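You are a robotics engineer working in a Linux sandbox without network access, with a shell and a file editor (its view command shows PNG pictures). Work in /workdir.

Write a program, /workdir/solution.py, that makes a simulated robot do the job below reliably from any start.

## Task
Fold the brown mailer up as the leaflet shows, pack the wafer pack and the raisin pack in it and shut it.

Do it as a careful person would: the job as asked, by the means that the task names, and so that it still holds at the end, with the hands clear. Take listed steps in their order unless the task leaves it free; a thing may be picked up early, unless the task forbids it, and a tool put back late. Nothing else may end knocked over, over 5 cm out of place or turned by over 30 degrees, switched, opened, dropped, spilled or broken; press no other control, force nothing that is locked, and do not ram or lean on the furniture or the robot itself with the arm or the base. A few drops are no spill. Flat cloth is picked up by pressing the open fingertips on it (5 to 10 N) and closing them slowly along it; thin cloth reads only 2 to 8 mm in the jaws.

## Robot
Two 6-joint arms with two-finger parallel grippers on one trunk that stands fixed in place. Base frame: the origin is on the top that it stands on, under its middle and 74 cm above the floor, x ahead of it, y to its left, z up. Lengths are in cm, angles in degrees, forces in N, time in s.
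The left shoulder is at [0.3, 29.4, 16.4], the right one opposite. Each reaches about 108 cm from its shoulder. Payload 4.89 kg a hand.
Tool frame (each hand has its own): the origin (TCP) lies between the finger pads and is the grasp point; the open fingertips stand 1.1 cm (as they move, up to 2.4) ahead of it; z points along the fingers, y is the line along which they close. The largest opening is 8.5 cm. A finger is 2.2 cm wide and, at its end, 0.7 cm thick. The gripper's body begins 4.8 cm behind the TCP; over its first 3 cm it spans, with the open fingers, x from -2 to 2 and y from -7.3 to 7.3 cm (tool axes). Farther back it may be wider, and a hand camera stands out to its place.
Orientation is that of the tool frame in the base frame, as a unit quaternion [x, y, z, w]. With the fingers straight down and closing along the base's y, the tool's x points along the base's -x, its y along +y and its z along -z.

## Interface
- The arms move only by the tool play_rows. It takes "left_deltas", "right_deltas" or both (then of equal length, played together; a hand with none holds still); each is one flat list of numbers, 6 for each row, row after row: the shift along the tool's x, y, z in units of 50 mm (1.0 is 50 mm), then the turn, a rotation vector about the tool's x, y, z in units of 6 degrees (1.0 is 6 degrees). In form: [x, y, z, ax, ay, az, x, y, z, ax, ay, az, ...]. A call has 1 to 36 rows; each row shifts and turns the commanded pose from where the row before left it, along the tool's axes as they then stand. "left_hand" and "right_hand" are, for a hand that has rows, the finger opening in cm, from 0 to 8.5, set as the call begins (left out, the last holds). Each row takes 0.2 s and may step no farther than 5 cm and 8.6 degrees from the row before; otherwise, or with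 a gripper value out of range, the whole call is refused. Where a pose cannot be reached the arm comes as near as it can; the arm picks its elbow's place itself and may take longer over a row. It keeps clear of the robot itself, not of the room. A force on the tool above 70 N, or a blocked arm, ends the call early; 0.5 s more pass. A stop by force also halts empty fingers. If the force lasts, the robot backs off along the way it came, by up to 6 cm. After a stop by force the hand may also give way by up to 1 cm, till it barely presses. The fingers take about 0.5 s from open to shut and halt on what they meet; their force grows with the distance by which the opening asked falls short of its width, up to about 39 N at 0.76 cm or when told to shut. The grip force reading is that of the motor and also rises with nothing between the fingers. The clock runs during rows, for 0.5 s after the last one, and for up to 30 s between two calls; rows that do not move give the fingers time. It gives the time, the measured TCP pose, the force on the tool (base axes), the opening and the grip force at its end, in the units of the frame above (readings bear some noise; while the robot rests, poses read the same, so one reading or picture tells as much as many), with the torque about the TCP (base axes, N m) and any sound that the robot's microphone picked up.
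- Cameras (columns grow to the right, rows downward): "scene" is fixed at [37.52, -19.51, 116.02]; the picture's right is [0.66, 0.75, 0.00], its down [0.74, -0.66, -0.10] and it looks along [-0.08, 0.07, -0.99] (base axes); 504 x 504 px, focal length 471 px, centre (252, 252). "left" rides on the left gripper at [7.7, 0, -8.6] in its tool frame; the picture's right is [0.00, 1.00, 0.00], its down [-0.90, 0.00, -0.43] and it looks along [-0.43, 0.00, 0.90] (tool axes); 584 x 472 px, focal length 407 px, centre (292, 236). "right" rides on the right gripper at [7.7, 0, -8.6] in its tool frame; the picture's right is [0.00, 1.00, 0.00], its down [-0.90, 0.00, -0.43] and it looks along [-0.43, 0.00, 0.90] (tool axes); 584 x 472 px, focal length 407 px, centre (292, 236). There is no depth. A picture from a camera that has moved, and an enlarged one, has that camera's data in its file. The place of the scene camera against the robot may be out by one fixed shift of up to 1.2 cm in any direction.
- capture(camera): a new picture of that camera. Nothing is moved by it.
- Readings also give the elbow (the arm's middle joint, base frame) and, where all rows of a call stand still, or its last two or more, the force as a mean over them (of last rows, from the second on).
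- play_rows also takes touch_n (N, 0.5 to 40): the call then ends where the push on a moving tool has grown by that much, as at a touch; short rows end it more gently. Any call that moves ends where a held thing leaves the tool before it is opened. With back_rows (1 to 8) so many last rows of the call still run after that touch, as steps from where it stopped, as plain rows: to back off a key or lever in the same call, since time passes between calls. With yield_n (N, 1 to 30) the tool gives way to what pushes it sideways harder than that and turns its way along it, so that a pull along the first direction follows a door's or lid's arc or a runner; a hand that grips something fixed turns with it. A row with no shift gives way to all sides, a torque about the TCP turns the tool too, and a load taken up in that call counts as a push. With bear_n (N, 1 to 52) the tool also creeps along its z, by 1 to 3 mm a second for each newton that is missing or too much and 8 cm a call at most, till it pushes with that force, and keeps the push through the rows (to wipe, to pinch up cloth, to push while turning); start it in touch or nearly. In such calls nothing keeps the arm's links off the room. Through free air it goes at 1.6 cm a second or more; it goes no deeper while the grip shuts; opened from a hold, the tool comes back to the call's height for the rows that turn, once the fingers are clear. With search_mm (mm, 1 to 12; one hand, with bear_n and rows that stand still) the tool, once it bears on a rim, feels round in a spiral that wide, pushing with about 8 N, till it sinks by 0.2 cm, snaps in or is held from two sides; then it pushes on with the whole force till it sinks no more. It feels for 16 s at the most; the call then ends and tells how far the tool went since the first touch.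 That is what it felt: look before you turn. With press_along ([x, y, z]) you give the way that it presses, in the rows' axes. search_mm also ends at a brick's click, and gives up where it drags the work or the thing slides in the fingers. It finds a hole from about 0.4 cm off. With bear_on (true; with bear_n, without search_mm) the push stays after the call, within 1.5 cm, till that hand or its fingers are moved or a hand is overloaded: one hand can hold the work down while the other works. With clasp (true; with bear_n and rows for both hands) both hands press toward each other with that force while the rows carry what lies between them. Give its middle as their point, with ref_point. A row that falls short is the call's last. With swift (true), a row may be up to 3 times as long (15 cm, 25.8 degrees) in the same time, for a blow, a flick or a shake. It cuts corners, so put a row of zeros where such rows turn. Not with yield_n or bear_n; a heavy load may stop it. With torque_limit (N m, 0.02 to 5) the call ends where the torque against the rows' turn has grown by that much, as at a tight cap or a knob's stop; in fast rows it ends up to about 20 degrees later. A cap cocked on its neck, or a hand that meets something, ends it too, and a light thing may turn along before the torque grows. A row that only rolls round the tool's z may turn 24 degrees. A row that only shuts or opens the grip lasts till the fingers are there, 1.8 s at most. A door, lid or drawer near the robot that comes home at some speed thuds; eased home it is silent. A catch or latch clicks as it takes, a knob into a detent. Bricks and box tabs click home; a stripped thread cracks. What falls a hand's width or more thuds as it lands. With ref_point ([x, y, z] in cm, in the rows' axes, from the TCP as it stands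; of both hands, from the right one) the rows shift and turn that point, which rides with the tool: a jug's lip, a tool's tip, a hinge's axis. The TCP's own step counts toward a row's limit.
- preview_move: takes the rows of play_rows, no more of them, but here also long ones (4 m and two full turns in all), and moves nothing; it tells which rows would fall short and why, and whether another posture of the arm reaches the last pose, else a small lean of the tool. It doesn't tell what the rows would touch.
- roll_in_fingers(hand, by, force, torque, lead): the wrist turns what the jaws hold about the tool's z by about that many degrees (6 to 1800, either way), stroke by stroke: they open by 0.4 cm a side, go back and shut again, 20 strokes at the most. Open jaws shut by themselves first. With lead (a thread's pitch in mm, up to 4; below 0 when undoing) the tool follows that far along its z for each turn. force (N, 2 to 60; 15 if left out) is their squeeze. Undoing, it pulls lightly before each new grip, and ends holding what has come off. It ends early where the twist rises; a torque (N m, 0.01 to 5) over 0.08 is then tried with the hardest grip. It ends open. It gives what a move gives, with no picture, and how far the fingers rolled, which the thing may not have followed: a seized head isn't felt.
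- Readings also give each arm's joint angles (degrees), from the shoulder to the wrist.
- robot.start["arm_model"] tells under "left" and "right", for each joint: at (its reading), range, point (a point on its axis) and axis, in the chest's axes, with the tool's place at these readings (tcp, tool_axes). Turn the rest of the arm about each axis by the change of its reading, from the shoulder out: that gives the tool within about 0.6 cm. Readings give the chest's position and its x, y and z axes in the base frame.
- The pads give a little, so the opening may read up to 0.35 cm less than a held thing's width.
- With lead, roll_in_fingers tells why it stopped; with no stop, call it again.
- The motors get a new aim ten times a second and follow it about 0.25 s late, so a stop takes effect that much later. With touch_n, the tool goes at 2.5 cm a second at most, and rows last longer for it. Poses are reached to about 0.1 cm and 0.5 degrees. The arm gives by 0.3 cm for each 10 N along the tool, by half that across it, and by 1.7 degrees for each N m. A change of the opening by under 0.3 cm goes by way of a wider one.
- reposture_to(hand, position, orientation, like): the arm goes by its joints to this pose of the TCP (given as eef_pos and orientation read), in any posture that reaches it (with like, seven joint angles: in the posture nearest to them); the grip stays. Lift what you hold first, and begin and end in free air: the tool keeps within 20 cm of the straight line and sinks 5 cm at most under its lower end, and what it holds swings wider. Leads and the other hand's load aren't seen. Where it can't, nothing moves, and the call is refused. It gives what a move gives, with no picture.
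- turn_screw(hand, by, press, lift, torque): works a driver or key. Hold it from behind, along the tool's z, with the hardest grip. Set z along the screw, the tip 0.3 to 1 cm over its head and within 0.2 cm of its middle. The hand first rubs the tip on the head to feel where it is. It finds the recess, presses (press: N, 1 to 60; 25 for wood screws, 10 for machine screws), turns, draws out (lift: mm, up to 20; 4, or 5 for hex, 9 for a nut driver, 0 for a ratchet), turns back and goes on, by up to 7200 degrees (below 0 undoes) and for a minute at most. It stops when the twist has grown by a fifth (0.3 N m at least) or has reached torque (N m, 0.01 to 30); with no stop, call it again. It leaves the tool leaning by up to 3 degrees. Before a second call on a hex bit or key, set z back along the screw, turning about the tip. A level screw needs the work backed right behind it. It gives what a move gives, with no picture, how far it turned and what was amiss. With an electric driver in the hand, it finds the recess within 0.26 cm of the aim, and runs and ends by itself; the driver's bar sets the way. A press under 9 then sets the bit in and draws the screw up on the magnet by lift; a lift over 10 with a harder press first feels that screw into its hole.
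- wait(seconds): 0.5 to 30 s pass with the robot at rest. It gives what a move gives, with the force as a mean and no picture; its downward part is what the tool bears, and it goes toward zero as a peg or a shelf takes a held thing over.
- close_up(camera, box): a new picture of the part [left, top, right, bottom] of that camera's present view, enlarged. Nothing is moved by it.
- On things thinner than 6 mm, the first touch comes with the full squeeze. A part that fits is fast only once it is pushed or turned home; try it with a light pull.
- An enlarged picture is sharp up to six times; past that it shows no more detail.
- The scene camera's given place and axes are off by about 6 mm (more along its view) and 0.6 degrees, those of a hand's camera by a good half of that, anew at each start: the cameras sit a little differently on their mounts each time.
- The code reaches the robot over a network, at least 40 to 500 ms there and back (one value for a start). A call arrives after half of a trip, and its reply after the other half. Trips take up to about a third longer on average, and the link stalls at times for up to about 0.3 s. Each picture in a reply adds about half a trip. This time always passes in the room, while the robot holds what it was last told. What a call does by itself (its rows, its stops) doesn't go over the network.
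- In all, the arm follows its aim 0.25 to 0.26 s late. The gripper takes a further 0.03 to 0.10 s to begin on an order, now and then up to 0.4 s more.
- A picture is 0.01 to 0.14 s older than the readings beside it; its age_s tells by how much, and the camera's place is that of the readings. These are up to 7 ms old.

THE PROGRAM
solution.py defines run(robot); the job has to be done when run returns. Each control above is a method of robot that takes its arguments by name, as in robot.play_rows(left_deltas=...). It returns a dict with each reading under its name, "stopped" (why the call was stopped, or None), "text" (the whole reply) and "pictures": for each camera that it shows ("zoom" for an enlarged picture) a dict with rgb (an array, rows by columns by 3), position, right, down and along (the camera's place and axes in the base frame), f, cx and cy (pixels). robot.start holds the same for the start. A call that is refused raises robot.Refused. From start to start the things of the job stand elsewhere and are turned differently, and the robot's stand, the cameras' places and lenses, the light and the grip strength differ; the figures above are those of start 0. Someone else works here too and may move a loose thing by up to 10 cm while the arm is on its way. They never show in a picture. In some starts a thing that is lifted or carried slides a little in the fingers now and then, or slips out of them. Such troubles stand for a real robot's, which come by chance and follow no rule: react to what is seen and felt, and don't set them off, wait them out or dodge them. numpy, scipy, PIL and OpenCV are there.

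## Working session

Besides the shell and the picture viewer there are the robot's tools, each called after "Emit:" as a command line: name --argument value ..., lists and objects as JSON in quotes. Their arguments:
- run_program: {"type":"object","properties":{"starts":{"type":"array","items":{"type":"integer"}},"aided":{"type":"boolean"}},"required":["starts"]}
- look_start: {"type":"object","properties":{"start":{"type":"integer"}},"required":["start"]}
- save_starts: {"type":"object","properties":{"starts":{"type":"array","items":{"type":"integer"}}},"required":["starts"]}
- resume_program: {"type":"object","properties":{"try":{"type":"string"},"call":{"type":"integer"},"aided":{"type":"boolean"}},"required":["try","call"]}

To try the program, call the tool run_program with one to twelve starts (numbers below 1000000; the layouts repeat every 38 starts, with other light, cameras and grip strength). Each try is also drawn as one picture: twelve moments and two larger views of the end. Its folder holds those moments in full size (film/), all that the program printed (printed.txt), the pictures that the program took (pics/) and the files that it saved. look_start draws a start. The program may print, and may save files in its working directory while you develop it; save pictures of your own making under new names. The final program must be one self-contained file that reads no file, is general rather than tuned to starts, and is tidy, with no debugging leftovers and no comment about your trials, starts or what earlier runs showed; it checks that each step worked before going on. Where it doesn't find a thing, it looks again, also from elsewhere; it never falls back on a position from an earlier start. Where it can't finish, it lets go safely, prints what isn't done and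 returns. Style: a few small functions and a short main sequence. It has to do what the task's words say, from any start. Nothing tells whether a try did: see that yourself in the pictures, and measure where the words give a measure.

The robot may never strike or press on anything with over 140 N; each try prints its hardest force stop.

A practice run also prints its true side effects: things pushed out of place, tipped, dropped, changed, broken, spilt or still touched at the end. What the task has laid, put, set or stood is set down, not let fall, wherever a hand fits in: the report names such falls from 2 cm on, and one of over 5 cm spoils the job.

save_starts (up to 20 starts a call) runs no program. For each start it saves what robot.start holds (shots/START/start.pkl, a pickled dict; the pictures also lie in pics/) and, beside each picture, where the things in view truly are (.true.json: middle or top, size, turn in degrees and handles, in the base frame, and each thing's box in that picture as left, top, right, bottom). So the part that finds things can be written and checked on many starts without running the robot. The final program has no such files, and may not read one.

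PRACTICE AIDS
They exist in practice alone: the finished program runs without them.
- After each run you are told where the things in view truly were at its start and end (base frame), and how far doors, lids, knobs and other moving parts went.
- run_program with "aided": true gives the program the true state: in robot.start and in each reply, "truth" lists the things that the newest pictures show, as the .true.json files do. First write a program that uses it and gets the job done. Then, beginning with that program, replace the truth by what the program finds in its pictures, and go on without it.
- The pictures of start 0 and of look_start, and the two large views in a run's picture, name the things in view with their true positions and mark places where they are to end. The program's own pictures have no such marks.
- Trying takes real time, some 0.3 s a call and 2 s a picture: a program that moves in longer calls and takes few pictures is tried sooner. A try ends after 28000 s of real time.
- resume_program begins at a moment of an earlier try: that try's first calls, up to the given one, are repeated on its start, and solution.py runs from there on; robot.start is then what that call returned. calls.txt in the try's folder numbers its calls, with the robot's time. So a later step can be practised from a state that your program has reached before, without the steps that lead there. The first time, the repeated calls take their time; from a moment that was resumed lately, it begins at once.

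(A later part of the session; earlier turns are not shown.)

```bash
cd /workdir; sed -n 1,400p dev/prog.py
```

```text
"""Folds a roll-end mailer, puts the wafer pack and the raisin pack in it and shuts it.

Lengths are in cm, angles in degrees, and poses are 4x4 matrices. The mailer's frame lies on the
table under the middle of its floor, with X along the floor's long side and Y toward the lid.
Each step is written for a hand that works at +X; the other hand gets a mirrored frame.
"""
import itertools
import re

import cv2
import numpy as np
from scipy.spatial.transform import Rotation


class Failure(Exception):
    """A step did not work."""


def check(ok, trouble):
    if not ok:
        raise Failure(trouble)


# ---------------------------------------------------------------- poses

inv = np.linalg.inv
FLIP_X, FLIP_Y = np.diag([-1.0, 1, 1, 1]), np.diag([1.0, -1, 1, 1])


def polar(angle):
    return np.array([np.cos(np.radians(angle)), np.sin(np.radians(angle))])


def move(x=0, y=0, z=0):
    return np.array([[1.0, 0, 0, x], [0, 1, 0, y], [0, 0, 1, z], [0, 0, 0, 1]])


def turn(i, j, angle):
    pose, (c, s) = np.eye(4), polar(angle)
    pose[i, i], pose[i, j], pose[j, i], pose[j, j] = c, -s, s, c
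    return pose


def rx(angle):
    return turn(1, 2, angle)


def ry(angle):
    return turn(2, 0, angle)


def rz(angle):
    return turn(0, 1, angle)


def flat(x, y, yaw):
    return move(x, y) @ rz(yaw)


def unflat(pose):
    return np.array([pose[0, 3], pose[1, 3], np.degrees(np.arctan2(pose[1, 0], pose[0, 0]))])


def wrap(angle, period=360):
    return (angle + period / 2) % period - period / 2


def proper(pose):
    """The gripper is symmetric about its xz plane, so a mirrored pose has a real twin."""
    return pose @ FLIP_Y if np.linalg.det(pose) < 0 else pose


def raised(pose, height):
    return move(z=max(0, height - pose[2, 3])) @ pose


def step(a, b):
    """Shift and rotation vector from a to b, in a's axes."""
    change = inv(a) @ b
    return change[:3, 3], Rotation.from_matrix(change[:3, :3]).as_rotvec(degrees=True)


def between(a, b, share):
    shift, spin = step(a, b)
    change = move(*shift * share)
    change[:3, :3] = Rotation.from_rotvec(spin * share, degrees=True).as_matrix()
    return a @ change


def line(start, goals, cm, deg):
    """The poses from start through the goals, in steps of at most that size."""
    path = [start]
    for goal in map(proper, goals):
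        last = path[-1]
        shift, spin = step(last, goal)
        count = max(1, int(np.ceil(max(np.linalg.norm(shift) / cm, np.linalg.norm(spin) / deg))))
        path += [between(last, goal, (k + 1) / count) for k in range(count)]
    return path[1:]


def slide(*places, count=6):
    """Frames on the table through places given as (x, y, yaw)."""
    return [flat(*p) for a, b in zip(places, places[1:]) for p in np.linspace(a, b, count + 1)[1:]]


def down(camera, toward=0, lean=0):
    """Fingers down, the camera at one azimuth and the wrist leaning toward another."""
    return rz(toward) @ ry(lean) @ rz(camera - toward) @ rx(180)


def tips(point, attitude, opening=0, finger=0):
    """The pose that puts one fingertip (finger = 1 or -1), or the middle between both, at a point."""
    ahead = 5.7 * np.sqrt(1 - (opening / 11.4 - 0.106) ** 2) - 3.29
    return move(*point) @ attitude @ move(0, -finger * opening / 2, -ahead)


# ---------------------------------------------------------------- the arms

BASE = np.array([6, 42, 16.4])
FLANGE = rz(180) @ rx(-90)
LIMITS = np.array([[-168, -93, 4, -64, -168, -173], [168, 110, 162, 271, 168, 173]])
CAPSULES = [  # link, from, to, radius
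    (0, (0, 0, -14), (0, 0, 2), 6), (1, (0, 10, 0), (0, -2, 0), 6), (1, (0, 0, 0), (0, 0, 40), 5),
    (2, (0, -14, 0), (0, -2, 0), 5.5), (2, (0, 0, 1), (0, 0, 39), 3.8), (3, (0, 2, 0), (0, -12, 0), 4),
    (3, (-1, -12.7, 0), (11, -12.7, 0), 4), (5, (0, 0, -26.2), (0, 0, -14.2), 4),
    (5, (0, 0, -14), (0, 0, -8), 3.75), (5, (0, -4.3, -6.3), (0, 4.3, -6.3), 2.2),
    (5, (8, 0, -9.6), (8, 0, -9.7), 2), (5, (0, 0, -5), (0, 0, 0), 2), (5, (-3.7, 0, -9.6), (-3.6, 0, -9.6), 1)]
BALLS = np.array([(link, radius, *p, 1) for link, a, b, radius in CAPSULES
                  for p in np.linspace(a, b, int(np.linalg.norm(np.subtract(a, b)) / 2) + 2)])
LINK = BALLS[:, 0].astype(int)
ASIDE = [move(x, y, z) @ down(90) for x, y, z in ((34, 36, 36), (38, 30, 58), (34, 48, 58), (25, 53, 58), (30, 18, 58))]
POST = np.array([(0, 0, z, 5 if z <= 10 else 2) for z in range(0, 100, 2)], float)


def links(q):
    """The frames of the left arm's links; the right arm is its mirror image."""
    joints = [move(*BASE) @ rz(-q[0]), move(y=-13.8) @ ry(q[1]), move(0, 13.1, 42.5) @ ry(q[2]),
              move(z=39.2) @ ry(-q[3]), move(10, -12.7) @ rx(q[4]), move(y=-24.2) @ ry(q[5]) @ FLANGE]
    return np.array(list(itertools.accumulate(joints, np.matmul)))


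def solve(pose):
    """The left arm's joint angles for a pose, elbow up, or None."""
    wrist = pose[:3, 3] - 24.2 * pose[:3, 2] - BASE
    radius = np.sqrt(max(wrist[0] ** 2 + wrist[1] ** 2 - 13.4 ** 2, 0))
    pan = wrap(np.degrees(np.arctan2(-13.4, radius) - np.arctan2(wrist[1], wrist[0])))
    tool = rz(pan) @ pose
    bend = np.degrees(np.arccos(np.clip(-tool[1, 2], -1, 1)))
    pitch = np.degrees(np.arctan2(-tool[0, 2], -tool[2, 2]))
    roll = rx(-bend) @ ry(-pitch) @ tool @ FLANGE.T
    u, v = np.array([radius, wrist[2]]) - 10 * polar(-pitch)
    cosine = (u * u + v * v - 42.5 ** 2 - 39.2 ** 2) / (2 * 42.5 * 39.2)
    if radius == 0 or abs(cosine) > 1:
        return None
    elbow = np.degrees(np.arccos(cosine))
    shoulder = np.degrees(np.arctan2(u, v) - np.arctan2(39.2 * polar(elbow)[1], 42.5 + 39.2 * cosine))
    return np.array([pan, shoulder, elbow, (shoulder + elbow - pitch + 76) % 360 - 76, bend,
                     np.degrees(np.arctan2(roll[0, 2], roll[0, 0]))])


def gap(a, b):
    """The least distance between two sets of balls."""
    return (np.linalg.norm(a[:, None, :3] - b[None, :, :3], axis=2) - a[:, None, 3] - b[None, :, 3]).min(initial=99)


class Cell:
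    """The robot, its last readings and what its arms have to keep clear of."""

    def __init__(self, robot):
        self.robot, self.reading = robot, robot.start
        self.hands = Hand(self, "left", np.eye(4)), Hand(self, "right", FLIP_Y)
        self.hands[0].other, self.hands[1].other = self.hands[::-1]
        self.leaflet_feet = [34.5, -6.5]
        self.width = 62
        self.box = np.empty((0, 4))

    def wait(self, seconds):
        self.reading = self.robot.wait(seconds=seconds)

    def look(self, camera):
        """A new picture, sorted into colours, with the arms blanked out."""
        picture = dict(self.robot.capture(camera=camera)["pictures"][camera])
        arms = [hand.balls(hand.joints)[(LINK < 5) | (hand.name != camera)] for hand in self.hands]
        return sort_colours(picture, np.vstack(arms))


class Hand:
    def __init__(self, cell, name, side):
        self.cell, self.name, self.side, self.other = cell, name, side, None
        self.aim = self.pose

    @property
    def pose(self):
        pose = move(*self.cell.reading[self.name + "_eef_pos"])
        pose[:3, :3] = Rotation.from_quat(self.cell.reading[self.name + "_orientation"]).as_matrix()
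        return pose

    @property
    def force(self):
        return np.array(self.cell.reading[self.name + "_contact_force"])

    @property
    def opening(self):
        return self.cell.reading[self.name + "_opening"]

    @property
    def joints(self):
        return self.solve(self.pose)

    def facing(self, mailer):
        """The mailer's frame with +X toward this hand."""
        return mailer if mailer[1, 0] * self.side[1, 1] > 0 else mailer @ FLIP_X

    def solve(self, pose):
        return solve(proper(self.side @ pose))

    def balls(self, q):
        centres = np.einsum("nij,nj->ni", self.side @ links(q)[LINK], BALLS[:, 2:])
        return np.c_[centres[:, :3], BALLS[:, 1]]

    def clearances(self, pose, other):
        """The spare room to the joint limits, the arm itself, the post, the other arm and the room."""
        q = self.solve(pose)
        if q is None:
            return np.full(8, -99.0)
        arm = self.balls(q)
        x, y, z, radius = arm.T
        slopes = [(0.5 * z - np.sign(foot) * (x - foot)) / 1.12 for foot in self.cell.leaflet_feet]
        leaflet = np.max([np.min(slopes, axis=0), z - 27, abs(y) - 44], axis=0)
        return np.array([min((q - LIMITS[0]).min(), (LIMITS[1] - q).min()), gap(arm[LINK >= 3], arm[LINK <= 1]) - 4.2,
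                         gap(arm, POST) - 2, gap(arm, other) - 4.5, (leaflet - radius).min() + 0.5,
                         self.cell.width - (abs(y) + radius).max(), gap(arm[LINK < 5], self.cell.box) - 1,
                         (z - radius)[LINK < 5].min() + 9])

    def room(self, path, other=None):
        """The least clearance along a path, with the other hand at a given pose or where it is."""
        q = self.other.joints if other is None else self.other.solve(other)
        turns = [self.solve(pose) for pose in path]
        if any(t is None for t in [q] + turns) or any(abs(a[5] - b[5]) > 170 for a, b in zip(turns, turns[1:])):
            return -99
        arm = self.other.balls(q)
        return min([2] + [self.clearances(pose, arm).min() for pose in path])

    def route(self, start, goal, height):
        """A clear path by the joints that keeps the tool at or above a height."""
        other, ends = self.other.balls(self.other.joints), [self.solve(start), self.solve(goal)]
        check(self.clearances(goal, other).min() > -3, f"a pose is out of the {self.name} arm's reach")
        need = np.min([np.full(8, 0.5), self.clearances(start, other), self.clearances(goal, other)], axis=0) - 0.3
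        random, postures = np.random.default_rng(0), ends
        for attempt in range(800):
            path = [raised(proper(self.side @ links(q)[-1]), height) for a, b in zip(postures, postures[1:])
                    for q in np.linspace(a, b, int(np.abs(a - b).max() / 2) + 2)]
            if all((self.clearances(pose, other) >= need).all() for pose in path[::9] + path[3::9] + path[6::9]):
                return thinned(path)
            scatter = random.normal(size=6) * (5 + attempt / 20) * (1, 1, 1, 1, 0.4, 0.4)
            postures = [ends[0], ends[0] + (ends[1] - ends[0]) * random.uniform(0.1, 0.9, 6) + scatter, ends[1]]
        raise Failure(f"no clear way for the {self.name} arm")

    def play(self, path, opening=None, **options):
        """Plays one row for each pose and returns the last reply."""
        if opening is not None:
            options[self.name + "_hand"] = float(opening)
        while path:
            path = line(self.aim, path, 4.9, 8.5)
            poses = [self.aim] + path[:36]
            rows = np.ravel([np.r_[shift / 5, spin / 6] for shift, spin in map(step, poses, poses[1:])])
            reply = self.cell.reading = self.cell.robot.play_rows(**{self.name + "_deltas": rows.tolist()}, **options)
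            text, self.aim, path = reply["text"], poses[-1], path[36:]
            if reply["stopped"] and "as much as was asked" in text:
                way = self.aim[:3, 3] - poses[0][:3, 3]
                self.aim = between(poses[0], self.aim, (self.pose - poses[0])[:3, 3] @ way / (way @ way))
                break
            if reply["stopped"] or "bear_n" in options or "out of reach" in text:
                self.aim = self.pose
            check("out of reach" not in text, f"the {self.name} arm fell short of a pose")
            if reply["stopped"]:
                check("left the tool" in text, f"the {self.name} arm was stopped: {reply['stopped']}")
                path = poses[int(re.search(r"stopped in row (\d+)", text)[1]):] + path
        return reply

    def go(self, *goals, cm=4, deg=7, still=0, **options):
        return self.play(line(self.aim, goals, cm, deg) + [goals[-1]] * still, **options)

    def grip(self, opening):
        return self.play([self.aim] * 3, opening)

    def back_off(self, opening, distance=7):
        """Opens the jaws and draws them back along the fingers."""
        self.grip(opening)
        self.go(self.pose @ move(z=-distance))

    def travel(self, goal, opening=None, height=27):
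        """Up, across by the joints and down to the goal."""
        start, end = raised(self.aim, height), raised(proper(goal), height)
        self.play([start] + self.route(start, end, height) + [end], opening)
        self.aim = self.pose
        self.go(goal)

    def rest(self):
        self.travel(self.side @ move(30, 25, 28) @ down(90))

    def make_way(self, other_path=()):
        """Goes high and aside, to where the other hand has most room for that path."""
        poses = [(self.side @ pose,) for pose in ASIDE]
        pose, = best(poses, lambda pose: self.other.room(other_path, pose), "the arms are in each other's way")
        if np.abs(self.aim - proper(pose)).max() > 0.5:
            self.travel(pose, height=32)

    def press(self, newtons):
        """Presses down and keeps the push while the other hand works."""
        self.go(move(z=-0.7) @ self.aim, cm=0.12)
        self.play([self.aim] * 5, bear_n=newtons, bear_on=True, press_along=(-self.aim[2, :3]).tolist())
        check(self.force[2] > newtons / 2, "nothing lay under the holding hand")

    def holding(self, mailer):
        """A function that gives the mailer's frame as this hand gives way with it."""
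        start = self.pose
        return lambda: move(*(self.pose - start)[:2, 3]) @ mailer


def thinned(path):
    """Drops the poses that a row of full length can step over."""
    kept = path[:1]
    for pose, following in zip(path[1:], path[2:]):
        shift, spin = step(kept[-1], following)
        if np.linalg.norm(shift) > 4.9 or np.linalg.norm(spin) > 8.5:
            kept.append(pose)
    return kept[1:] + path[-1:]


def best(options, room, trouble):
    """The option with the most room; of equal ones, the first."""
    scored = []
    for option in options:
        scored.append((room(*option), option))
        if scored[-1][0] >= 2:
            break
    score, option = max(scored, key=lambda pair: pair[0])
    check(score > -0.5, trouble)
    return option


# ---------------------------------------------------------------- seeing

HALF_BLANK = [(9, -11.87), (11.7, -11.5), (14.05, -10.05), (14.05, -5.85), (15.63, -5.78), (16.3, -5.35), (22.5, -5.1),
              (22.5, 5.1), (16.3, 5.35), (15.63, 5.78), (14.1, 5.85), (14.1, 10.05), (11.7, 11.5), (8.22, 12),
              (9.5, 12.55), (10.9, 13.4), (12.3, 14.8), (13.65, 16.7), (13.65, 20.2), (8.45, 22.2), (7.95, 22.89),
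              (7.95, 27), (6.4, 28.55)]
BLANK = np.array([(x, y, 0.25) for x, y in HALF_BLANK + [(-x, y) for x, y in HALF_BLANK[::-1]]])
PACKS = {"wafer": (11.5, 4.0), "raisin": (6.2, 4.2)}


def placed(pose, points):
    return points @ pose[:3, :3].T + pose[:3, 3]


def project(picture, points):
    rays = points - picture["position"]
    scale = picture["f"] / np.maximum(rays @ picture["along"], 1)
    return np.stack([picture["cx"] - 0.5 + scale * (rays @ picture["right"]),
                     picture["cy"] - 0.5 + scale * (rays @ picture["down"])], axis=-1)


def unproject(picture, rows, columns, z):
    rays = (picture["along"] * picture["f"] + np.outer(columns + 0.5 - picture["cx"], picture["right"])
            + np.outer(rows + 0.5 - picture["cy"], picture["down"]))
    return (picture["position"] + rays * (z - picture["position"][2]) / rays[:, 2:])[:, :2]


def sort_colours(picture, arms):
    """Adds a mask for each pack, and a map with 1 on card, -1 on the bare table and 0 where neither shows."""
    logs = np.log(cv2.GaussianBlur(picture["rgb"].astype(np.float32), (0, 0), 0.7) + 8)
    palest = logs.min(axis=2) >= np.percentile(logs.min(axis=2), 80)
    r, g, b = np.moveaxis(logs - np.median(logs[palest], axis=0), 2, 0)
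    free = np.ones(r.shape, np.uint8)
    for *centre, radius in arms:
        depth = (centre - picture["position"]) @ picture["along"]
        if depth > radius:
            at = project(picture, np.array(centre)).astype(int).tolist()
            cv2.circle(free, at, int(picture["f"] * (radius + 1) / depth), 0, -1)
    card = (r - b > 0.19) & (r - g > 0.2 * (r - b)) & (r - g < 0.65 * (r - b)) & (g > -1.6)
    table = (abs(r - b) <= 0.19) & (abs(r - g) < 0.15) & (g > -0.9)
    return dict(picture, card=(card.astype(np.float32) - table) * free,
                wafer=(r - g > 0.45) & (r - b > 0.4) & (r - g > 0.72 * (r - b)) & (r > -1.8),
                raisin=(r - g > 0.2) & (b - g > 0.3) & (b > -1.8))


def match(picture, panels, x, y, yaw, z=0):
    """The share of card less the share of bare table under the blank's outline, and their sum in pixels."""
    mask = np.zeros(picture["card"].shape, np.uint8)
    for panel in panels:
        corners = project(picture, placed(move(z=z) @ flat(x, y, yaw), panel))
        cv2.fillPoly(mask, [np.round(corners * 16).astype(np.int32)], 1, shift=4)
    under = picture["card"][mask > 0]
    return under.sum() / max(np.abs(under).sum(), 1), under.sum()


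def climb(score, start, steps):
    """Pattern search for the highest score."""
    point, top = np.array(start, float), score(*start)
```

```bash
cd /workdir; sed -n 401,900p dev/prog.py
```

```text
    for size in (1, 0.4, 0.15, 0.06):
        for _ in range(12):
            tried = [point + size * np.multiply(signs, steps) for signs in itertools.product((0, 1, -1), repeat=len(steps))
                     if 0 < np.count_nonzero(signs) < 3]
            value, near = max(((score(*p), p) for p in tried), key=lambda pair: pair[0])
            if value <= top:
                break
            point, top = near, value
    return point


def search_blank(pictures):
    """The blank's rough place, as (x, y, yaw), anywhere on the table."""
    grid = np.stack(np.meshgrid(np.arange(-50.0, 80), np.arange(-80.0, 80), [0.25]), axis=-1)[:, :, 0]
    ground = np.clip(sum(cv2.remap(p["card"], project(p, grid).astype(np.float32), None, cv2.INTER_NEAREST)
                         for p in pictures), -1, 1)
    found = []
    for yaw in range(-180, 180, 4):
        shape = cv2.fillPoly(np.zeros((61, 61), np.float32), [np.round(placed(rz(yaw), BLANK)[:, :2] + 30).astype(np.int32)], 1)
        _, score, _, (x, y) = cv2.minMaxLoc(cv2.matchTemplate(ground, shape, cv2.TM_CCORR))
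        found.append((score, (x - 20, y - 50, yaw)))
    return max(found)[1]


def view(hand, x, y, cameras, height=33):
    """A picture of that spot of the table from the hand's camera, or None where the arm can't get there."""
    poses = [(move(x, y) @ down(camera, toward, lean) @ move(7, 0, -height),)
             for toward, lean in ((0, 0), (0, 15), (-90, 20), (90, 20), (0, 30), (-45, 35), (45, 35)) for camera in cameras]
    try:
        hand.travel(*best(poses, lambda pose: hand.room([pose]), "no view"), 8.5)
    except Failure:
        return None
    return hand.cell.look(hand.name)


def panels(front=0, flap=0):
    """The blank's outline, in three parts, with the front wall and the tuck flap at these angles."""
    y = BLANK[:, 1]
    return [BLANK[(y >= -5.85) & (y <= 22.89)], placed(move(y=-5.65) @ rx(-front) @ move(y=5.65), BLANK[y <= -5.85]),
            placed(move(y=22.89) @ rx(flap) @ move(y=-22.89), BLANK[y >= 22.89])]


def fit(picture, shape, place):
    """The (x, y, yaw, z) near a place at which the shape covers most card."""
    return climb(lambda *p: match(picture, shape, *p)[1], (*place, 0)[:4], (1, 1, 2, 1))


def measure_blank(hand, place, shape):
    """The blank's place from two opposite views, in which the camera's own errors cancel, or None."""
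    hand.other.make_way()
    fits = []
    for camera in np.array([90, -90]) * hand.side[1, 1]:
        picture = view(hand, *(flat(*place) @ move(y=5))[:2, 3], [camera])
        found = picture and fit(picture, shape, place)
        if not picture or match(picture, shape, *found)[0] < 0.92:
            return None
        fits.append(found[:3])
    return np.mean(fits, axis=0) if np.ptp(fits, axis=0).max() < 2.5 else None


def find_blank(cell, shape, place=None):
    """The blank's frame, looked for first where it is expected."""
    for attempt in range(5):
        if place is None:
            for hand in cell.hands:
                hand.rest()
            pictures = [cell.look(camera) for camera in ("scene", "left", "right")]
            pictures.append(attempt and view(cell.hands[attempt % 2], 18, 0, (90, -90), 45))
            place = search_blank([picture for picture in pictures if picture])
        place = measure_blank(cell.hands[(attempt + int(place[1] > 0)) % 2], place, shape)
        if place is not None:
            return flat(*place)
    raise Failure("the blank was not found")


def spot_pack(picture, name, z=0.9):
    """The pack's frame in a picture and whether all of it shows, or None."""
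    rows, columns = np.nonzero(cv2.morphologyEx(picture[name].astype(np.uint8), cv2.MORPH_OPEN, np.ones((2, 2)), anchor=(0, 0)))
    points = unproject(picture, rows - 0.5, columns - 0.5, z)
    points = points[(abs(points - (20, 0)) < (45, 80)).all(axis=1)]
    if len(points) < 12:
        return None
    points = points[np.linalg.norm(points - np.median(points, axis=0), axis=1) < PACKS[name][0] * 0.8]
    if len(points) < 12:
        return None
    centre, size, yaw = cv2.minAreaRect(points.astype(np.float32))
    excess = np.sort(size)[::-1] - PACKS[name]
    return flat(*centre, yaw + 90 * (size[0] < size[1])), bool((excess > -0.5).all() and (excess < 1.8).all())


def find_pack(cell, name):
    """The pack's frame; the hands' cameras look wherever the scene camera's picture is not enough."""
    seen = spot_pack(cell.look("scene"), name)
    spots = [(x, y * sign) for x, y in ((14, 28), (22, 46), (24, 0), (0, 24)) for sign in (1, -1)]
    for attempt in range(12):
        if seen and seen[1]:
            return seen[0]
        x, y = seen[0][:2, 3] if seen else spots[attempt % len(spots)]
        hand = cell.hands[(attempt // 2 + (y < 0)) % 2 if seen else int(y < 0)]
        hand.other.make_way()
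        picture = view(hand, x, y, np.roll([-90, 180, 90], attempt if seen else 0) * hand.side[1, 1])
        seen = spot_pack(picture, name) if picture else seen
    raise Failure(f"the {name} pack was not found")


# ---------------------------------------------------------------- moving the packs

def grasps(name, boxed):
    """Tool poses in the pack's frame, each with the width between the jaws; those for the box lean less."""
    length, width = PACKS[name]
    sides = [(0, width), (180, width)] * (name == "wafer" or not boxed) + [(90, length), (-90, length)] * (length < 7)
    for lean in (8,) if boxed and name == "raisin" else (0, 15, 30, -12) if boxed else (0, 15, 30, -15, 42):
        for camera, span in sides:
            yield tips((0, 0, 0.45 + 1.1 * abs(polar(lean)[1])), down(camera, camera + 180, lean), span), span


def plan_carry(cell, name, pack, goals, boxed):
    """The hand, grasp, jaw span and the pack's frames on the way to one of the goals, each a list of places."""
    start = unflat(pack)
    options = []
    for hand in cell.hands if start[1] > 0 else cell.hands[::-1]:
        for (grasp, span), places, half_turn in itertools.product(grasps(name, boxed), goals, (0, 1)):
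            spin = wrap(places[-1][2] - start[2], 180)
            yaw = start[2] + spin - half_turn * 180 * np.sign(spin)
            way = slide(start, *[(x, y, yaw) for x, y, _ in places], count=5)
            options.append((hand, grasp, span, [pack] + [move(z=3) @ frame for frame in way] + way[-1:]))

    def room(hand, grasp, span, way):
        path = [pack @ grasp @ move(z=-11)] + [frame @ grasp for frame in way]
        if hand.room(path[:2], hand.other.side @ ASIDE[2]) < -9:
            return -99
        return max(hand.room(path, hand.other.side @ pose) for pose in ASIDE)
    return best(options, room, f"no way to take the {name} pack")


def pick(cell, name, goals, boxed):
    """Takes hold of the pack; returns the hand, the grasp, the jaw span and the pack's frames on its way."""
    pack = find_pack(cell, name)
    for _ in range(5):
        cell.width = max(cell.width, abs(pack[1, 3]) + 8)
        hand, grasp, span, way = plan_carry(cell, name, pack, goals, boxed)
        hand.other.make_way([frame @ grasp for frame in way])
        hand.travel(pack @ grasp @ move(z=-11), 8.5, 30 if len(cell.box) else 14)
        seen = spot_pack(cell.look(hand.name), name)
        if not seen or not seen[1]:
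            hand.make_way()
            pack = find_pack(cell, name)
            continue
        change = unflat(seen[0]) - unflat(pack)
        pack = flat(*unflat(pack) + (*change[:2], wrap(change[2], 180)))
        if np.linalg.norm(change[:2]) < 3.5 and abs(wrap(change[2], 180)) < 12:
            hand.go(pack @ grasp @ move(z=-3))
            if not hand.go(pack @ grasp, cm=0.5, touch_n=5)["stopped"]:
                hand.grip(span - 0.7)
                if abs(hand.opening - span) < 0.5:
                    return hand, grasp, span, way[1:]
            hand.back_off(8.5, 11)
    raise Failure(f"the {name} pack could not be taken")


def carry(hand, span, poses):
    """Moves the held pack and tells whether it is still between the jaws."""
    hand.go(*poses, cm=3, deg=6)
    return abs(hand.opening - span) < 0.5


def set_down(hand, pose, span):
    hand.go(move(z=1) @ pose, cm=2)
    hand.go(move(z=-0.4) @ pose, cm=0.25, touch_n=3)
    return abs(hand.opening - span) < 0.5


def park(cell, name, side):
    """Sets the pack down beside the working area."""
    goals = [[(26, 27 * side, 0)] * via + [(x, 45 * side, 0)] for via in (0, 1) for x in (27, 22)]
    for _ in range(3):
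        hand, grasp, span, way = pick(cell, name, goals, False)
        kept = carry(hand, span, [move(z=3) @ hand.aim] + [frame @ grasp for frame in way[:-1]])
        kept = kept and set_down(hand, way[-1] @ grasp, span)
        hand.back_off(min(span + 2, 8.5))
        if kept:
            return
    raise Failure(f"the {name} pack could not be moved aside")


def in_the_way(name, pack, frames):
    """Whether the blank, at any of these frames, comes near the pack."""
    length, width = PACKS[name]
    rim = placed(pack, np.array([(x * length, y * width, 0) for x in np.linspace(-0.5, 0.5, 5) for y in (-0.5, 0.5)]))
    outline = BLANK[:, :2].astype(np.float32)
    return any(cv2.pointPolygonTest(outline, point, True) > -3
               for frame in frames for point in placed(inv(frame), rim)[:, :2].tolist())


# ---------------------------------------------------------------- lifting flaps

HINGE = np.array([0, 0.2])


class Flap:
    """A flat panel beyond a crease. The crease's frame has its x along the panel; camera is 1 or -1."""

    def __init__(self, crease, length, camera):
        self.crease, self.length, self.camera = crease, length, camera

    def at(self, point, lean=6, opening=5, tip=1):
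        """Jaws across the crease, with the outer fingertip (1), the inner one (-1) or their middle (0) at (x, z)."""
        return self.crease @ tips((point[0], 0, point[1]), down(90 * self.camera, 0, lean), opening, tip * self.camera)

    def under(self, angle, hinge=HINGE):
        """The outer pad under the panel's edge, with the panel at that angle."""
        return self.at(hinge + 0.15 * polar(angle - 90) + self.length * polar(angle) - 2.2 * polar(max(angle, 85)), 5)

    def pinch(self, angle=90):
        return self.at(HINGE + (self.length - 2.6) * polar(angle), 90 - angle, 0.3, 0)


def land(hand, flap, height):
    """Sets the outer fingertip on the table just beyond the flap's edge and returns its (x, z)."""
    x = flap.length + 0.5
    hand.travel(flap.at((x, 1.2)), 5, height)
    for _ in range(5):
        hand.go(flap.at((x, 0.7)))
        if not hand.go(flap.at((x, -0.3)), cm=0.12, touch_n=3)["stopped"]:
            return x, 0.02
        z = (hand.pose - flap.at((x, 0)))[2, 3]
        if z < 0.18:
            return x, z - 0.06
        hand.go(flap.at((x, 0.7)))
        x += 0.4
    raise Failure("no edge was felt")


def scoop(hand, flap, height):
    """Presses a pad against the flap's edge, lifts it so, and gets the pad under it. Moves the crease to where it is felt."""
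    outward, stiffness, wanted = flap.crease[:3, 0], 21, 16
    for _ in range(3):
        x, z = land(hand, flap, height)
        hand.go(flap.at((x, z)))
        hand.go(flap.at((x - 1.8, z)), cm=0.15, touch_n=8)
        x, height, push = outward @ (hand.aim - flap.at((0, 0)))[:3, 3], 1, 0
        for _ in range(5):
            x -= min(0.5, (wanted + 1 - push) / stiffness)
            hand.go(flap.at((x, z)), cm=0.2, still=2)
            push = hand.force @ outward
            if push > wanted - 1.5 or (hand.pose - flap.at((x, z)))[2, 3] > 0.26:
                break
        if push < wanted - 1.5:
            continue
        give = push / stiffness
        flap.crease = flap.crease @ move(x + give - flap.length)

        def arc(angle, beyond):
            return flap.at((0, z + 0.18) + (flap.length + beyond) * polar(angle) + 0.12 * polar(angle - 90))
        hand.play([arc(a, -np.interp(a, (0, 10, 30, 68), (give, give + 0.12, give + 0.12, 0.7 * give)))
                   for a in (*range(2, 20, 3), *range(20, 69, 6))])
        lifted = np.linalg.norm(hand.force) > 3
        hand.go(arc(66, 0.8), arc(45, 1.3), arc(20, 1.1), *[flap.under(25)] * int(lifted), cm=1.5)
        if lifted:
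            return
    raise Failure("a flap could not be lifted")


def take(hand, flap):
    """Raises the flap on the pad under it and pinches it upright."""
    hand.go(*[flap.under(angle) for angle in (37, 50, 62, 74, 85, 62)], flap.pinch(), cm=1.3)
    hand.grip(0)
    check(hand.opening > 0.1, "the jaws missed a flap")


def hold_pose(x, y, camera, lean):
    """Both open fingertips on the flat card."""
    return tips((x, y, 0.3 + 1.1 * polar(lean)[1]), down(camera, camera, lean), 8.5)


def hold(hand, mailer, pose, height=27, opening=8.5):
    hand.travel(move(z=0.5) @ mailer @ pose, opening, height)
    hand.press(40)
    return hand.holding(mailer)


# ---------------------------------------------------------------- bringing the blank to its place

def plan_drag(near, mailer, places):
    """How to pinch the blank and drag it through the places: the room for it, the hold, the flap and the blank's frames."""
    far, side = near.other, near.side
    mirrored = side @ mailer @ (FLIP_X if side[1, 1] < 0 else np.eye(4))
    frames = [side @ frame for frame in [mirrored] + slide(unflat(mirrored), *places)]
    if mailer[0, 1] > 0:
        holds = [hold_pose(x, y, camera, lean) for y in (10, 15, 4) for x in (0, 5, -5) for camera in (-90, 0, 180) for lean in (20, 35)]
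        flaps = [Flap(frames[0] @ flat(x, 22.89, 90), 5.66, camera) for x in (0, -3, 3) for camera in (1, -1)]
    else:
        holds = [hold_pose(x, y, 180, lean) for x in (-4, -7) for y in (6, 2, -2) for lean in (20, 32)]
        flaps = [Flap(frames[0] @ flat(x, -5.65, -90), 6.22, 1) for x in (6, 3)]
    dragging = {flap: near.room(drag_path(flap, frames), far.side @ ASIDE[0]) for flap in flaps}

    def room(pose, flap):
        return min(dragging[flap], far.room([frames[0] @ pose], side @ ASIDE[0]),
                   near.room([flap.at((flap.length + 0.5, 0)), flap.pinch()], frames[0] @ pose))
    return (*best(itertools.product(holds, flaps), room, "no way to take hold of the blank"), frames)


def drag_path(flap, frames):
    """The tuck flap stays upright, so that the wrist passes between post and arm; the front wall leans as it likes to."""
    return [frame @ inv(frames[0]) @ flap.pinch(90 if len(frames) > 7 else 54) for frame in frames]


def nudge(cell, mailer):
    """Draws the blank toward the middle of the table with two fingertips."""
    spot = mailer @ move(y=14 if mailer[0, 1] > 0 else -2)
    way = np.array([18 if mailer[0, 1] > 0 else 26, np.clip(spot[1, 3], -12, 12)]) - spot[:2, 3]
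    poses = [spot @ hold_pose(0, 0, camera, lean) for lean in (0, 20) for camera in (0, 180, -90, 90)]
    hand, pose = best(itertools.product(cell.hands, poses), lambda hand, pose: hand.room(
        [pose, move(*1.5 * way) @ pose], hand.other.side @ ASIDE[0]), "the blank is out of reach")
    hand.other.make_way()
    hand.travel(move(z=0.5) @ pose, 8.5, 12)
    hand.press(15)
    hand.go(move(*1.5 * way) @ hand.aim, cm=1)


def drag_blank(cell, near, shape, mailer, places, packs):
    """Clears the packs from its way, pinches the blank by one end and drags it through the places."""
    far = near.other
    for attempt in range(5):
        mailer = find_blank(cell, shape, unflat(mailer)) if attempt else mailer
        before = fit(cell.look("scene"), shape, unflat(mailer))
        for name in [name for name in packs if in_the_way(name, packs[name], swept(near, mailer, places))]:
            park(cell, name, np.sign(packs.pop(name)[1, 3]))
        try:
            pose, flap, frames = plan_drag(near, mailer, places)
        except Failure:
            nudge(cell, mailer)
            continue
        near.make_way()
        hold(far, frames[0], pose, 14)
        if attempt > 2 or (abs(fit(cell.look("scene"), shape, before) - before)[:3] < (1.2, 1.2, 3)).all():
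            break
    else:
        raise Failure("the blank could not be brought within reach")
    drawn = flap.crease
    scoop(near, flap, 14)
    take(near, flap)
    frames[0] = flap.crease @ inv(drawn) @ frames[0]
    path = drag_path(flap, frames)
    near.go(path[0], cm=1, deg=5)
    far.make_way()
    near.go(*path, cm=1.5, deg=4)
    near.back_off(4, 5)
    return unflat(near.side @ flat(*places[-1]) @ (FLIP_X if near.side[1, 1] < 0 else np.eye(4)))


def swept(near, mailer, places):
    """The blank's frames on its way through the places and on to where its second side is folded."""
    x, y, yaw = unflat(mailer)
    start = (x, y, yaw) if near.side[1, 1] > 0 else (x, -y, wrap(180 - yaw))
    return [near.side @ frame for frame in slide(start, *places) + [flat(27, -6, 90)]]


def fetch(cell):
    """Brings the blank beside the post, lid to the rear and front wall half raised.

    Returns the hand on that side, the blank's frame, and whether the tuck flap is still flat.
    """
    mailer = find_blank(cell, panels())
    packs = {name: find_pack(cell, name) for name in PACKS}
    backwards = mailer[0, 1] > 0
    cell.leaflet_feet = [34.5 if backwards else -6.5]
    hands = cell.hands if mailer[1, 3] > 0 else cell.hands[::-1]
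    if backwards:
        near, places = hands[0], [(21, 19, 87)]
        place = drag_blank(cell, near, panels(), mailer, [(8, 1, -50), (9.5, -6, 0), (13, 2, 45), (19, 19, 88)], packs)
        mailer = find_blank(cell, panels(flap=50), place)
    else:
        places = [(27, 16, 84)]
        near = min(hands, key=lambda hand: sum(in_the_way(*pack, swept(hand, mailer, places)) for pack in packs.items()))
    place = drag_blank(cell, near, panels(flap=50 * backwards), mailer, places, packs)
    mailer = find_blank(cell, panels(50, 50 * backwards), place)
    check((abs(unflat(mailer) - place) < (2, 2, 5)).all(), "the blank did not follow the hand")
    return near, near.facing(mailer), not backwards


# ---------------------------------------------------------------- front and back wall

def pusher(crease, camera, lean, angle, radius=4.8):
    """Shut fingers against the outside of a wall that stands at that angle."""
    half = 1.1 if camera == 0 else 0.7
    x, z = HINGE + radius * polar(angle) + (0.15 + half * abs(polar(angle + lean)[1])) * polar(angle - 90)
    return crease @ tips((x, 0, z), down(camera, 0, lean))


def overbend(hand, crease, camera, leans, start):
    """Bends a wall so far past upright that it springs back to upright. crease() is its crease's frame."""
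    def at(angle):
        return pusher(crease(), camera, np.interp(angle, (100, 135), leans), angle)
    angle = top = 156
    hand.go(*[at(a) for a in (55, 70, 85, 100, 115, 130, 140) if a >= start], cm=1.2)
    for _ in range(5):
        hand.go(at(angle), cm=0.3, still=3)
        short = np.degrees((inv(crease()) @ (hand.pose - at(top)))[[0, 2], 3] @ polar(top - 90) / 4.8)
        if short < 1.4 or np.linalg.norm(hand.force) > 40:
            break
        angle += min(5, short + 1)
    check(short < 6 and np.linalg.norm(hand.force) > 2, "a wall could not be bent over")
    hand.cell.wait(2)
    hand.go(*[at(a) for a in (145, 130, 115, 100, 85, 70)], cm=1.5)


def raise_back_wall(hand, mailer, flap_is_flat):
    """Lifts the lid by the tuck flap, and with it the back wall, then bends the wall over from behind."""
    hand.make_way()
    held = hold(hand.other, mailer, hold_pose(-3.5, -2.5, -90, 35), 16)
    flap = Flap(held() @ flat(-3, 22.89, 90), 5.66, -1)
    if flap_is_flat:
        scoop(hand, flap, 16)
    else:
        hand.travel(flap.under(25), 5, 16)
    take(hand, flap)

    def lifted(angle):
        return move(*mailer[:3, :3] @ (0, *17.24 * (polar(angle) - (1, 0)))) @ flap.pinch()

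    def behind(y, z, lean):
        return held() @ tips((-5, y, z), down(90, 90, lean))
    hand.go(*map(lifted, (10, 20, 35, 55, 75, 88, 100, 108)), cm=1.5)
    hand.cell.wait(3)
    hand.go(*map(lifted, (88, 75, 65)), cm=2)
    check(hand.opening > 0.1, "the lid slipped from the jaws")
    hand.back_off(5)
    hand.travel(behind(26, 9, 12), 0, 26)
    hand.go(behind(24, 4.5, 12), behind(18, 4.5, 5), behind(10, 4.5, 0), cm=2)
    overbend(hand, lambda: held() @ flat(-5, 5.65, 90), 0, (0, 30), 100)
    hand.go(behind(19, 4.5, 0), behind(24, 9, 12), behind(24, 26, 12))
    return held()


def raise_front_wall(hand, mailer):
    held = hold(hand.other, mailer, hold_pose(-16.5, 0, 180, 20))
    hand.travel(pusher(held() @ flat(-2, -5.65, -90), 90, 20, 25, 7), 0, 30)
    overbend(hand, lambda: held() @ flat(-2, -5.65, -90), 90, (20, 20), 55)
    hand.go(move(z=10) @ hand.aim)
    return held()


# ---------------------------------------------------------------- ears and side walls

# The shut fingertips' x, y, z; the wrist's lean outward and to the front; the camera's azimuth.
BACK_EAR = [(14.7, 11, 1.8, 38, 10, 0), (12.9, 11, 1.5, 43, 9, 0), (13.0, 7.8, 1.5, 45, 6, 0), (13.3, 6.2, 1.7, 46, 8, 0),
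            (13.1, 4.2, 1.9, 45, 18, -12), (12.0, 2.6, 2.1, 36, 26, -40), (10.4, 1.9, 2.2, 24, 26, -70),
            (8.8, 1.9, 2.2, 18, 25, -90), (7.3, 2.5, 2.2, 18, 23, -90), (6.4, 3.8, 2.2, 18, 22, -90)]
FRONT_EAR = [(10.6, -10.6, 1.3, 5, 24, -90), (11.0, -8.8, 1.3, 5, 24, -90), (12.8, -6.9, 1.3, 10, 20, -90),
             (13.3, -4.8, 1.4, 16, 14, -90), (12.4, -2.8, 1.6, 20, 6, -90), (10.2, -2.0, 2.4, 20, 0, -90),
             (9, -1.9, 3, 18, -2, -90), (7.5, -2.3, 3, 17, -4, -90), (6.6, -3.3, 3, 17, -6, -90)]
# The outer and the inner wall's angles while they rise on one pad.
RISE = [(0, 37), (0, 50), (4, 65), (15, 85), (32, 102), (50, 120), (70, 140), (84, 154)]
# The inner fingertip's x and z and the wrist's lean while it rolls the inner wall down.
CURL = [(19.5, 13, 10), (19.3, 8.3, 10), (15.2, 8.6, 10), (10.6, 9.8, 15), (7.7, 8.6, 22), (6.9, 7.3, 25), (6.6, 5.8, 15), (7.0, 4.7, 5)]
FLOOR_HOLD = tips((-6.5, -1, 0.9), rx(12) @ ry(-25) @ down(-90))
WALL_HOLD = tips((-9, 0.3, 2.2), down(90, -90, 30))


def fold_ears(hand, held):
    for keys, height in ((BACK_EAR, 27), (FRONT_EAR, 11)):
        path = [tips((x, y, z), rx(front) @ ry(out) @ down(camera)) for x, y, z, out, front, camera in keys]
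        hand.travel(held() @ path[0], 0, height)
        for part in path[1:5], path[5:]:
            hand.go(*[held() @ pose for pose in part], cm=1.2)
        hand.cell.wait(2)
        hand.go(*[held() @ pose for pose in (path[-2], path[-3], path[-4], move(z=6) @ path[-4])], cm=1.5)


def roll_side(hand, held):
    """Raises the outer wall and rolls the inner wall over the ears. Returns held() moved to where the wall was felt."""
    flap = Flap(held() @ move(16.31, -0.2), 6.17, -1)
    drawn = flap.crease
    scoop(hand, flap, 14)

    def felt():
        return held() @ inv(drawn) @ flap.crease

    def wall(y=-0.7):
        return Flap(felt() @ move(y=y), 6.17, -1)
    hand.go(*[wall(-0.2).under(inner, HINGE + (9.33, 0) + 6.98 * polar(outer)) for outer, inner in RISE], cm=0.9)
    hand.cell.wait(1)
    hand.go(*[wall().at(point, 5) for point in ((9, 13), (14, 14.5), (21, 14))], cm=2)
    hand.go(*[wall().at((x, z), lean, 4.3, -1) for x, z, lean in CURL[:2]], opening=4.3)
    for part in CURL[2:4], CURL[4:]:
        hand.go(*[wall().at((x, z), lean, 4.3, -1) for x, z, lean in part], cm=0.8)
    for opening, z in (3.2, 4.2), (2.2, 3.9), (1.4, 3.7), (0, 3.6):
        hand.go(wall().at((9.05, z), 0, opening, 0), cm=0.3, opening=opening)
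    check(0.7 < hand.opening < 1.5, "a side wall did not roll over its ears")
    return felt


def seat_tabs(hand, held):
    """Pushes the doubled wall down and pinches it by turns until its tabs click into the floor."""
    def at(z):
        return held() @ tips((9, 3, z), down(-90, -90, 36))
    hand.grip(2)
    hand.go(at(3.2), cm=0.8, deg=5)
    heard, z = hand.grip(0)["text"] + hand.grip(1.05)["text"], 2.4
```

```bash
cd /workdir; cat dev/mock.py; cat dev/lay.py
```

```text
"""kinematic dry run: python dev/mock.py starts..."""
import sys,pickle,time,copy,traceback,json,os; sys.path.insert(0,'/workdir/dev')
import prog
from prog import *
from lay import things
EXTRA=json.load(open('/workdir/dev/extra.json')) if os.path.exists('/workdir/dev/extra.json') else {}
def where():
    st=[f.name for f in traceback.extract_stack() if f.filename.endswith('prog.py')]
    return '>'.join([n for n in st if n not in('run','play','go','fold_box','fold_side','<lambda>')][-3:])
class Robot:
    def __init__(s,n):
        s.start=pickle.load(open(f'/workdir/shots/{n}/start.pkl','rb')); s.r={k:v for k,v in s.start.items() if k!='pictures'}; s.t=0; s.calls=0; s.low={}
        T=things(n); s.P={k:flat(*T[k+' pack']['centre'][:2],T[k+' pack']['yaw']) if k+' pack' in T else flat(*EXTRA.get(f'{n}{k}',(18,36*(1 if (k=='raisin')==(T['brown mailer']['yaw']>0) else -1),30))) for k in PACKS}
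        s.M=flat(*T['brown mailer']['centre'][:2],T['brown mailer']['yaw']); s.leaf=T.get('mailer leaflet'); s.q={}; s.log=[]
    def wait(s,seconds): s.t+=seconds+0.3; return s.r
    def play_rows(s,**k):
        h='left' if 'left_deltas' in k else 'right'; hand=s.cell.hands[h=='right']; R=np.reshape(k[h+'_deltas'],(-1,6)); P=hand.pose; s.t+=0.2*len(R)+0.8; s.calls+=1
        assert len(R)<=36 and np.linalg.norm(R[:,:3],axis=1).max()<=1 and np.linalg.norm(R[:,3:],axis=1).max()<=8.6/6
        oth=hand.other.balls(hand.other.joints); w=where(); feet=s.cell.leaflet_feet; q0=hand.joints
        for r in R:
            D=move(*r[:3]*5); D[:3,:3]=Rotation.from_rotvec(r[3:]*6,degrees=True).as_matrix(); P=P@D
            c=hand.clearances(P,oth); q=hand.solve(P)
            if q is None: print('UNREACHABLE',w); raise SystemExit
            if abs(q-q0).max()>100: c[0]=-50
            q0=q
            if s.leaf:
                B=hand.balls(q); L=placed(inv(flat(*s.leaf['centre'][:2],s.leaf['yaw'])),B[:,:3]); c[4]=(np.max([(0.5*L[:,2]-(L[:,1]+9.65))/1.12,L[:,2]-26.5,abs(L[:,0])-21],axis=0)-B[:,3]).min()
            for i,n in enumerate('lim self post other leaf wall box low'.split()):
                if c[i]<-0.3 and s.calls>6: s.low[(w,h[0],n)]=min(s.low.get((w,h[0],n),9),c[i])
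        s.r=dict(s.r,text='click',stopped=None); s.r[h+'_eef_pos']=P[:3,3]; s.r[h+'_orientation']=Rotation.from_matrix(P[:3,:3]).as_quat(); s.r[h+'_contact_force']=[0,0,0]
        if h+'_hand' in k: s.r[h+'_opening']=k[h+'_hand']+(0.7 if 'pick' in w else 0) or (0 if 'hold>travel' in w else 0.9)
        return s.r
def dry(n,verbose=False):
    R=Robot(n); saved=dict(vars(prog)); init=Cell.__init__; look=Cell.look
    def ini(s,r): init(s,r); R.cell=s
    Cell.__init__=ini; Cell.look=lambda s,c:{'cam':c}
    def chk(ok,t):
        if not ok and any(w in t for w in('reach','way','view')): raise Failure(t)
    prog.check=chk; prog.search_blank=lambda p:unflat(R.M); prog.fit=lambda p,s,pl:np.r_[unflat(R.M),0]; prog.match=lambda *a:(1,1)
    prog.spot_pack=lambda p,name,z=0:(R.P[name],True)
    def scoop(hand,flap,height):
        hand.travel(flap.at((flap.length+0.5,1.2)),5,height); hand.go(flap.at((flap.length-0.7,0))); hand.go(flap.at(flap.length*polar(68))); hand.go(flap.under(25)); R.t+=14
    prog.scoop=scoop
    def drag(*a,**k):
        p=saved['drag_blank'](*a,**k); R.M=flat(*p); R.log.append('drag '+a[1].name[0]); return p
    prog.drag_blank=drag
    def nudge(cell,m):
        saved['nudge'](cell,m); spot=m@move(y=14 if m[0,1]>0 else -2); way=np.array([18 if m[0,1]>0 else 26,np.clip(spot[1,3],-12,12)])-spot[:2,3]; R.M=move(*0.9*way)@R.M; R.log.append('nudge')
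    prog.nudge=nudge
    def pick(cell,name,goals,boxed):
        r=saved['pick'](cell,name,goals,boxed); R.P[name]=r[3][-1]; R.log.append(f"{name[0]}{'B' if boxed else 'P'}:{r[0].name[0]}{np.degrees(np.arccos(-r[1][2,2])):.0f}"); return r
    prog.pick=pick
    t=time.time()
    try: prog.run(R); end='ok'
    except Failure as e: end='FAIL '+str(e)+' @'+'>'.join(f.name for f in traceback.extract_tb(e.__traceback__)[2:])
    vars(prog).update(saved); Cell.__init__=init; Cell.look=look
    print(n,end,f'{R.t:.0f}s {R.calls} calls cpu {time.time()-t:.0f}',' '.join(R.log),'|',' '.join(f'{w}:{h}:{k}={v:.1f}' for (w,h,k),v in R.low.items()),flush=True)
if __name__=='__main__':
    for n in sys.argv[1:]: dry(int(n))
import json,glob,numpy as np
def things(s):
    out={}
    for f in glob.glob(f'/workdir/shots/{s}/pics/*.true.json'):
        for t in json.load(open(f))['things']: out[t['name']]=t
    return out
if __name__=='__main__':
    for s in range(38):
        T=things(s); r=[]
        for n in ('brown mailer','wafer pack','raisin pack'):
            t=T.get(n); r.append(f"{t['centre'][0]:5.1f} {t['centre'][1]:5.1f} {t['yaw']:5.0f}" if t else ' '*17)
        o=[(n,t.get('centre'),t.get('yaw'),t.get('size')) for n,t in T.items() if not n.startswith(('brown','wafer','raisin'))]
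        print(s,' | '.join(r),o)
```

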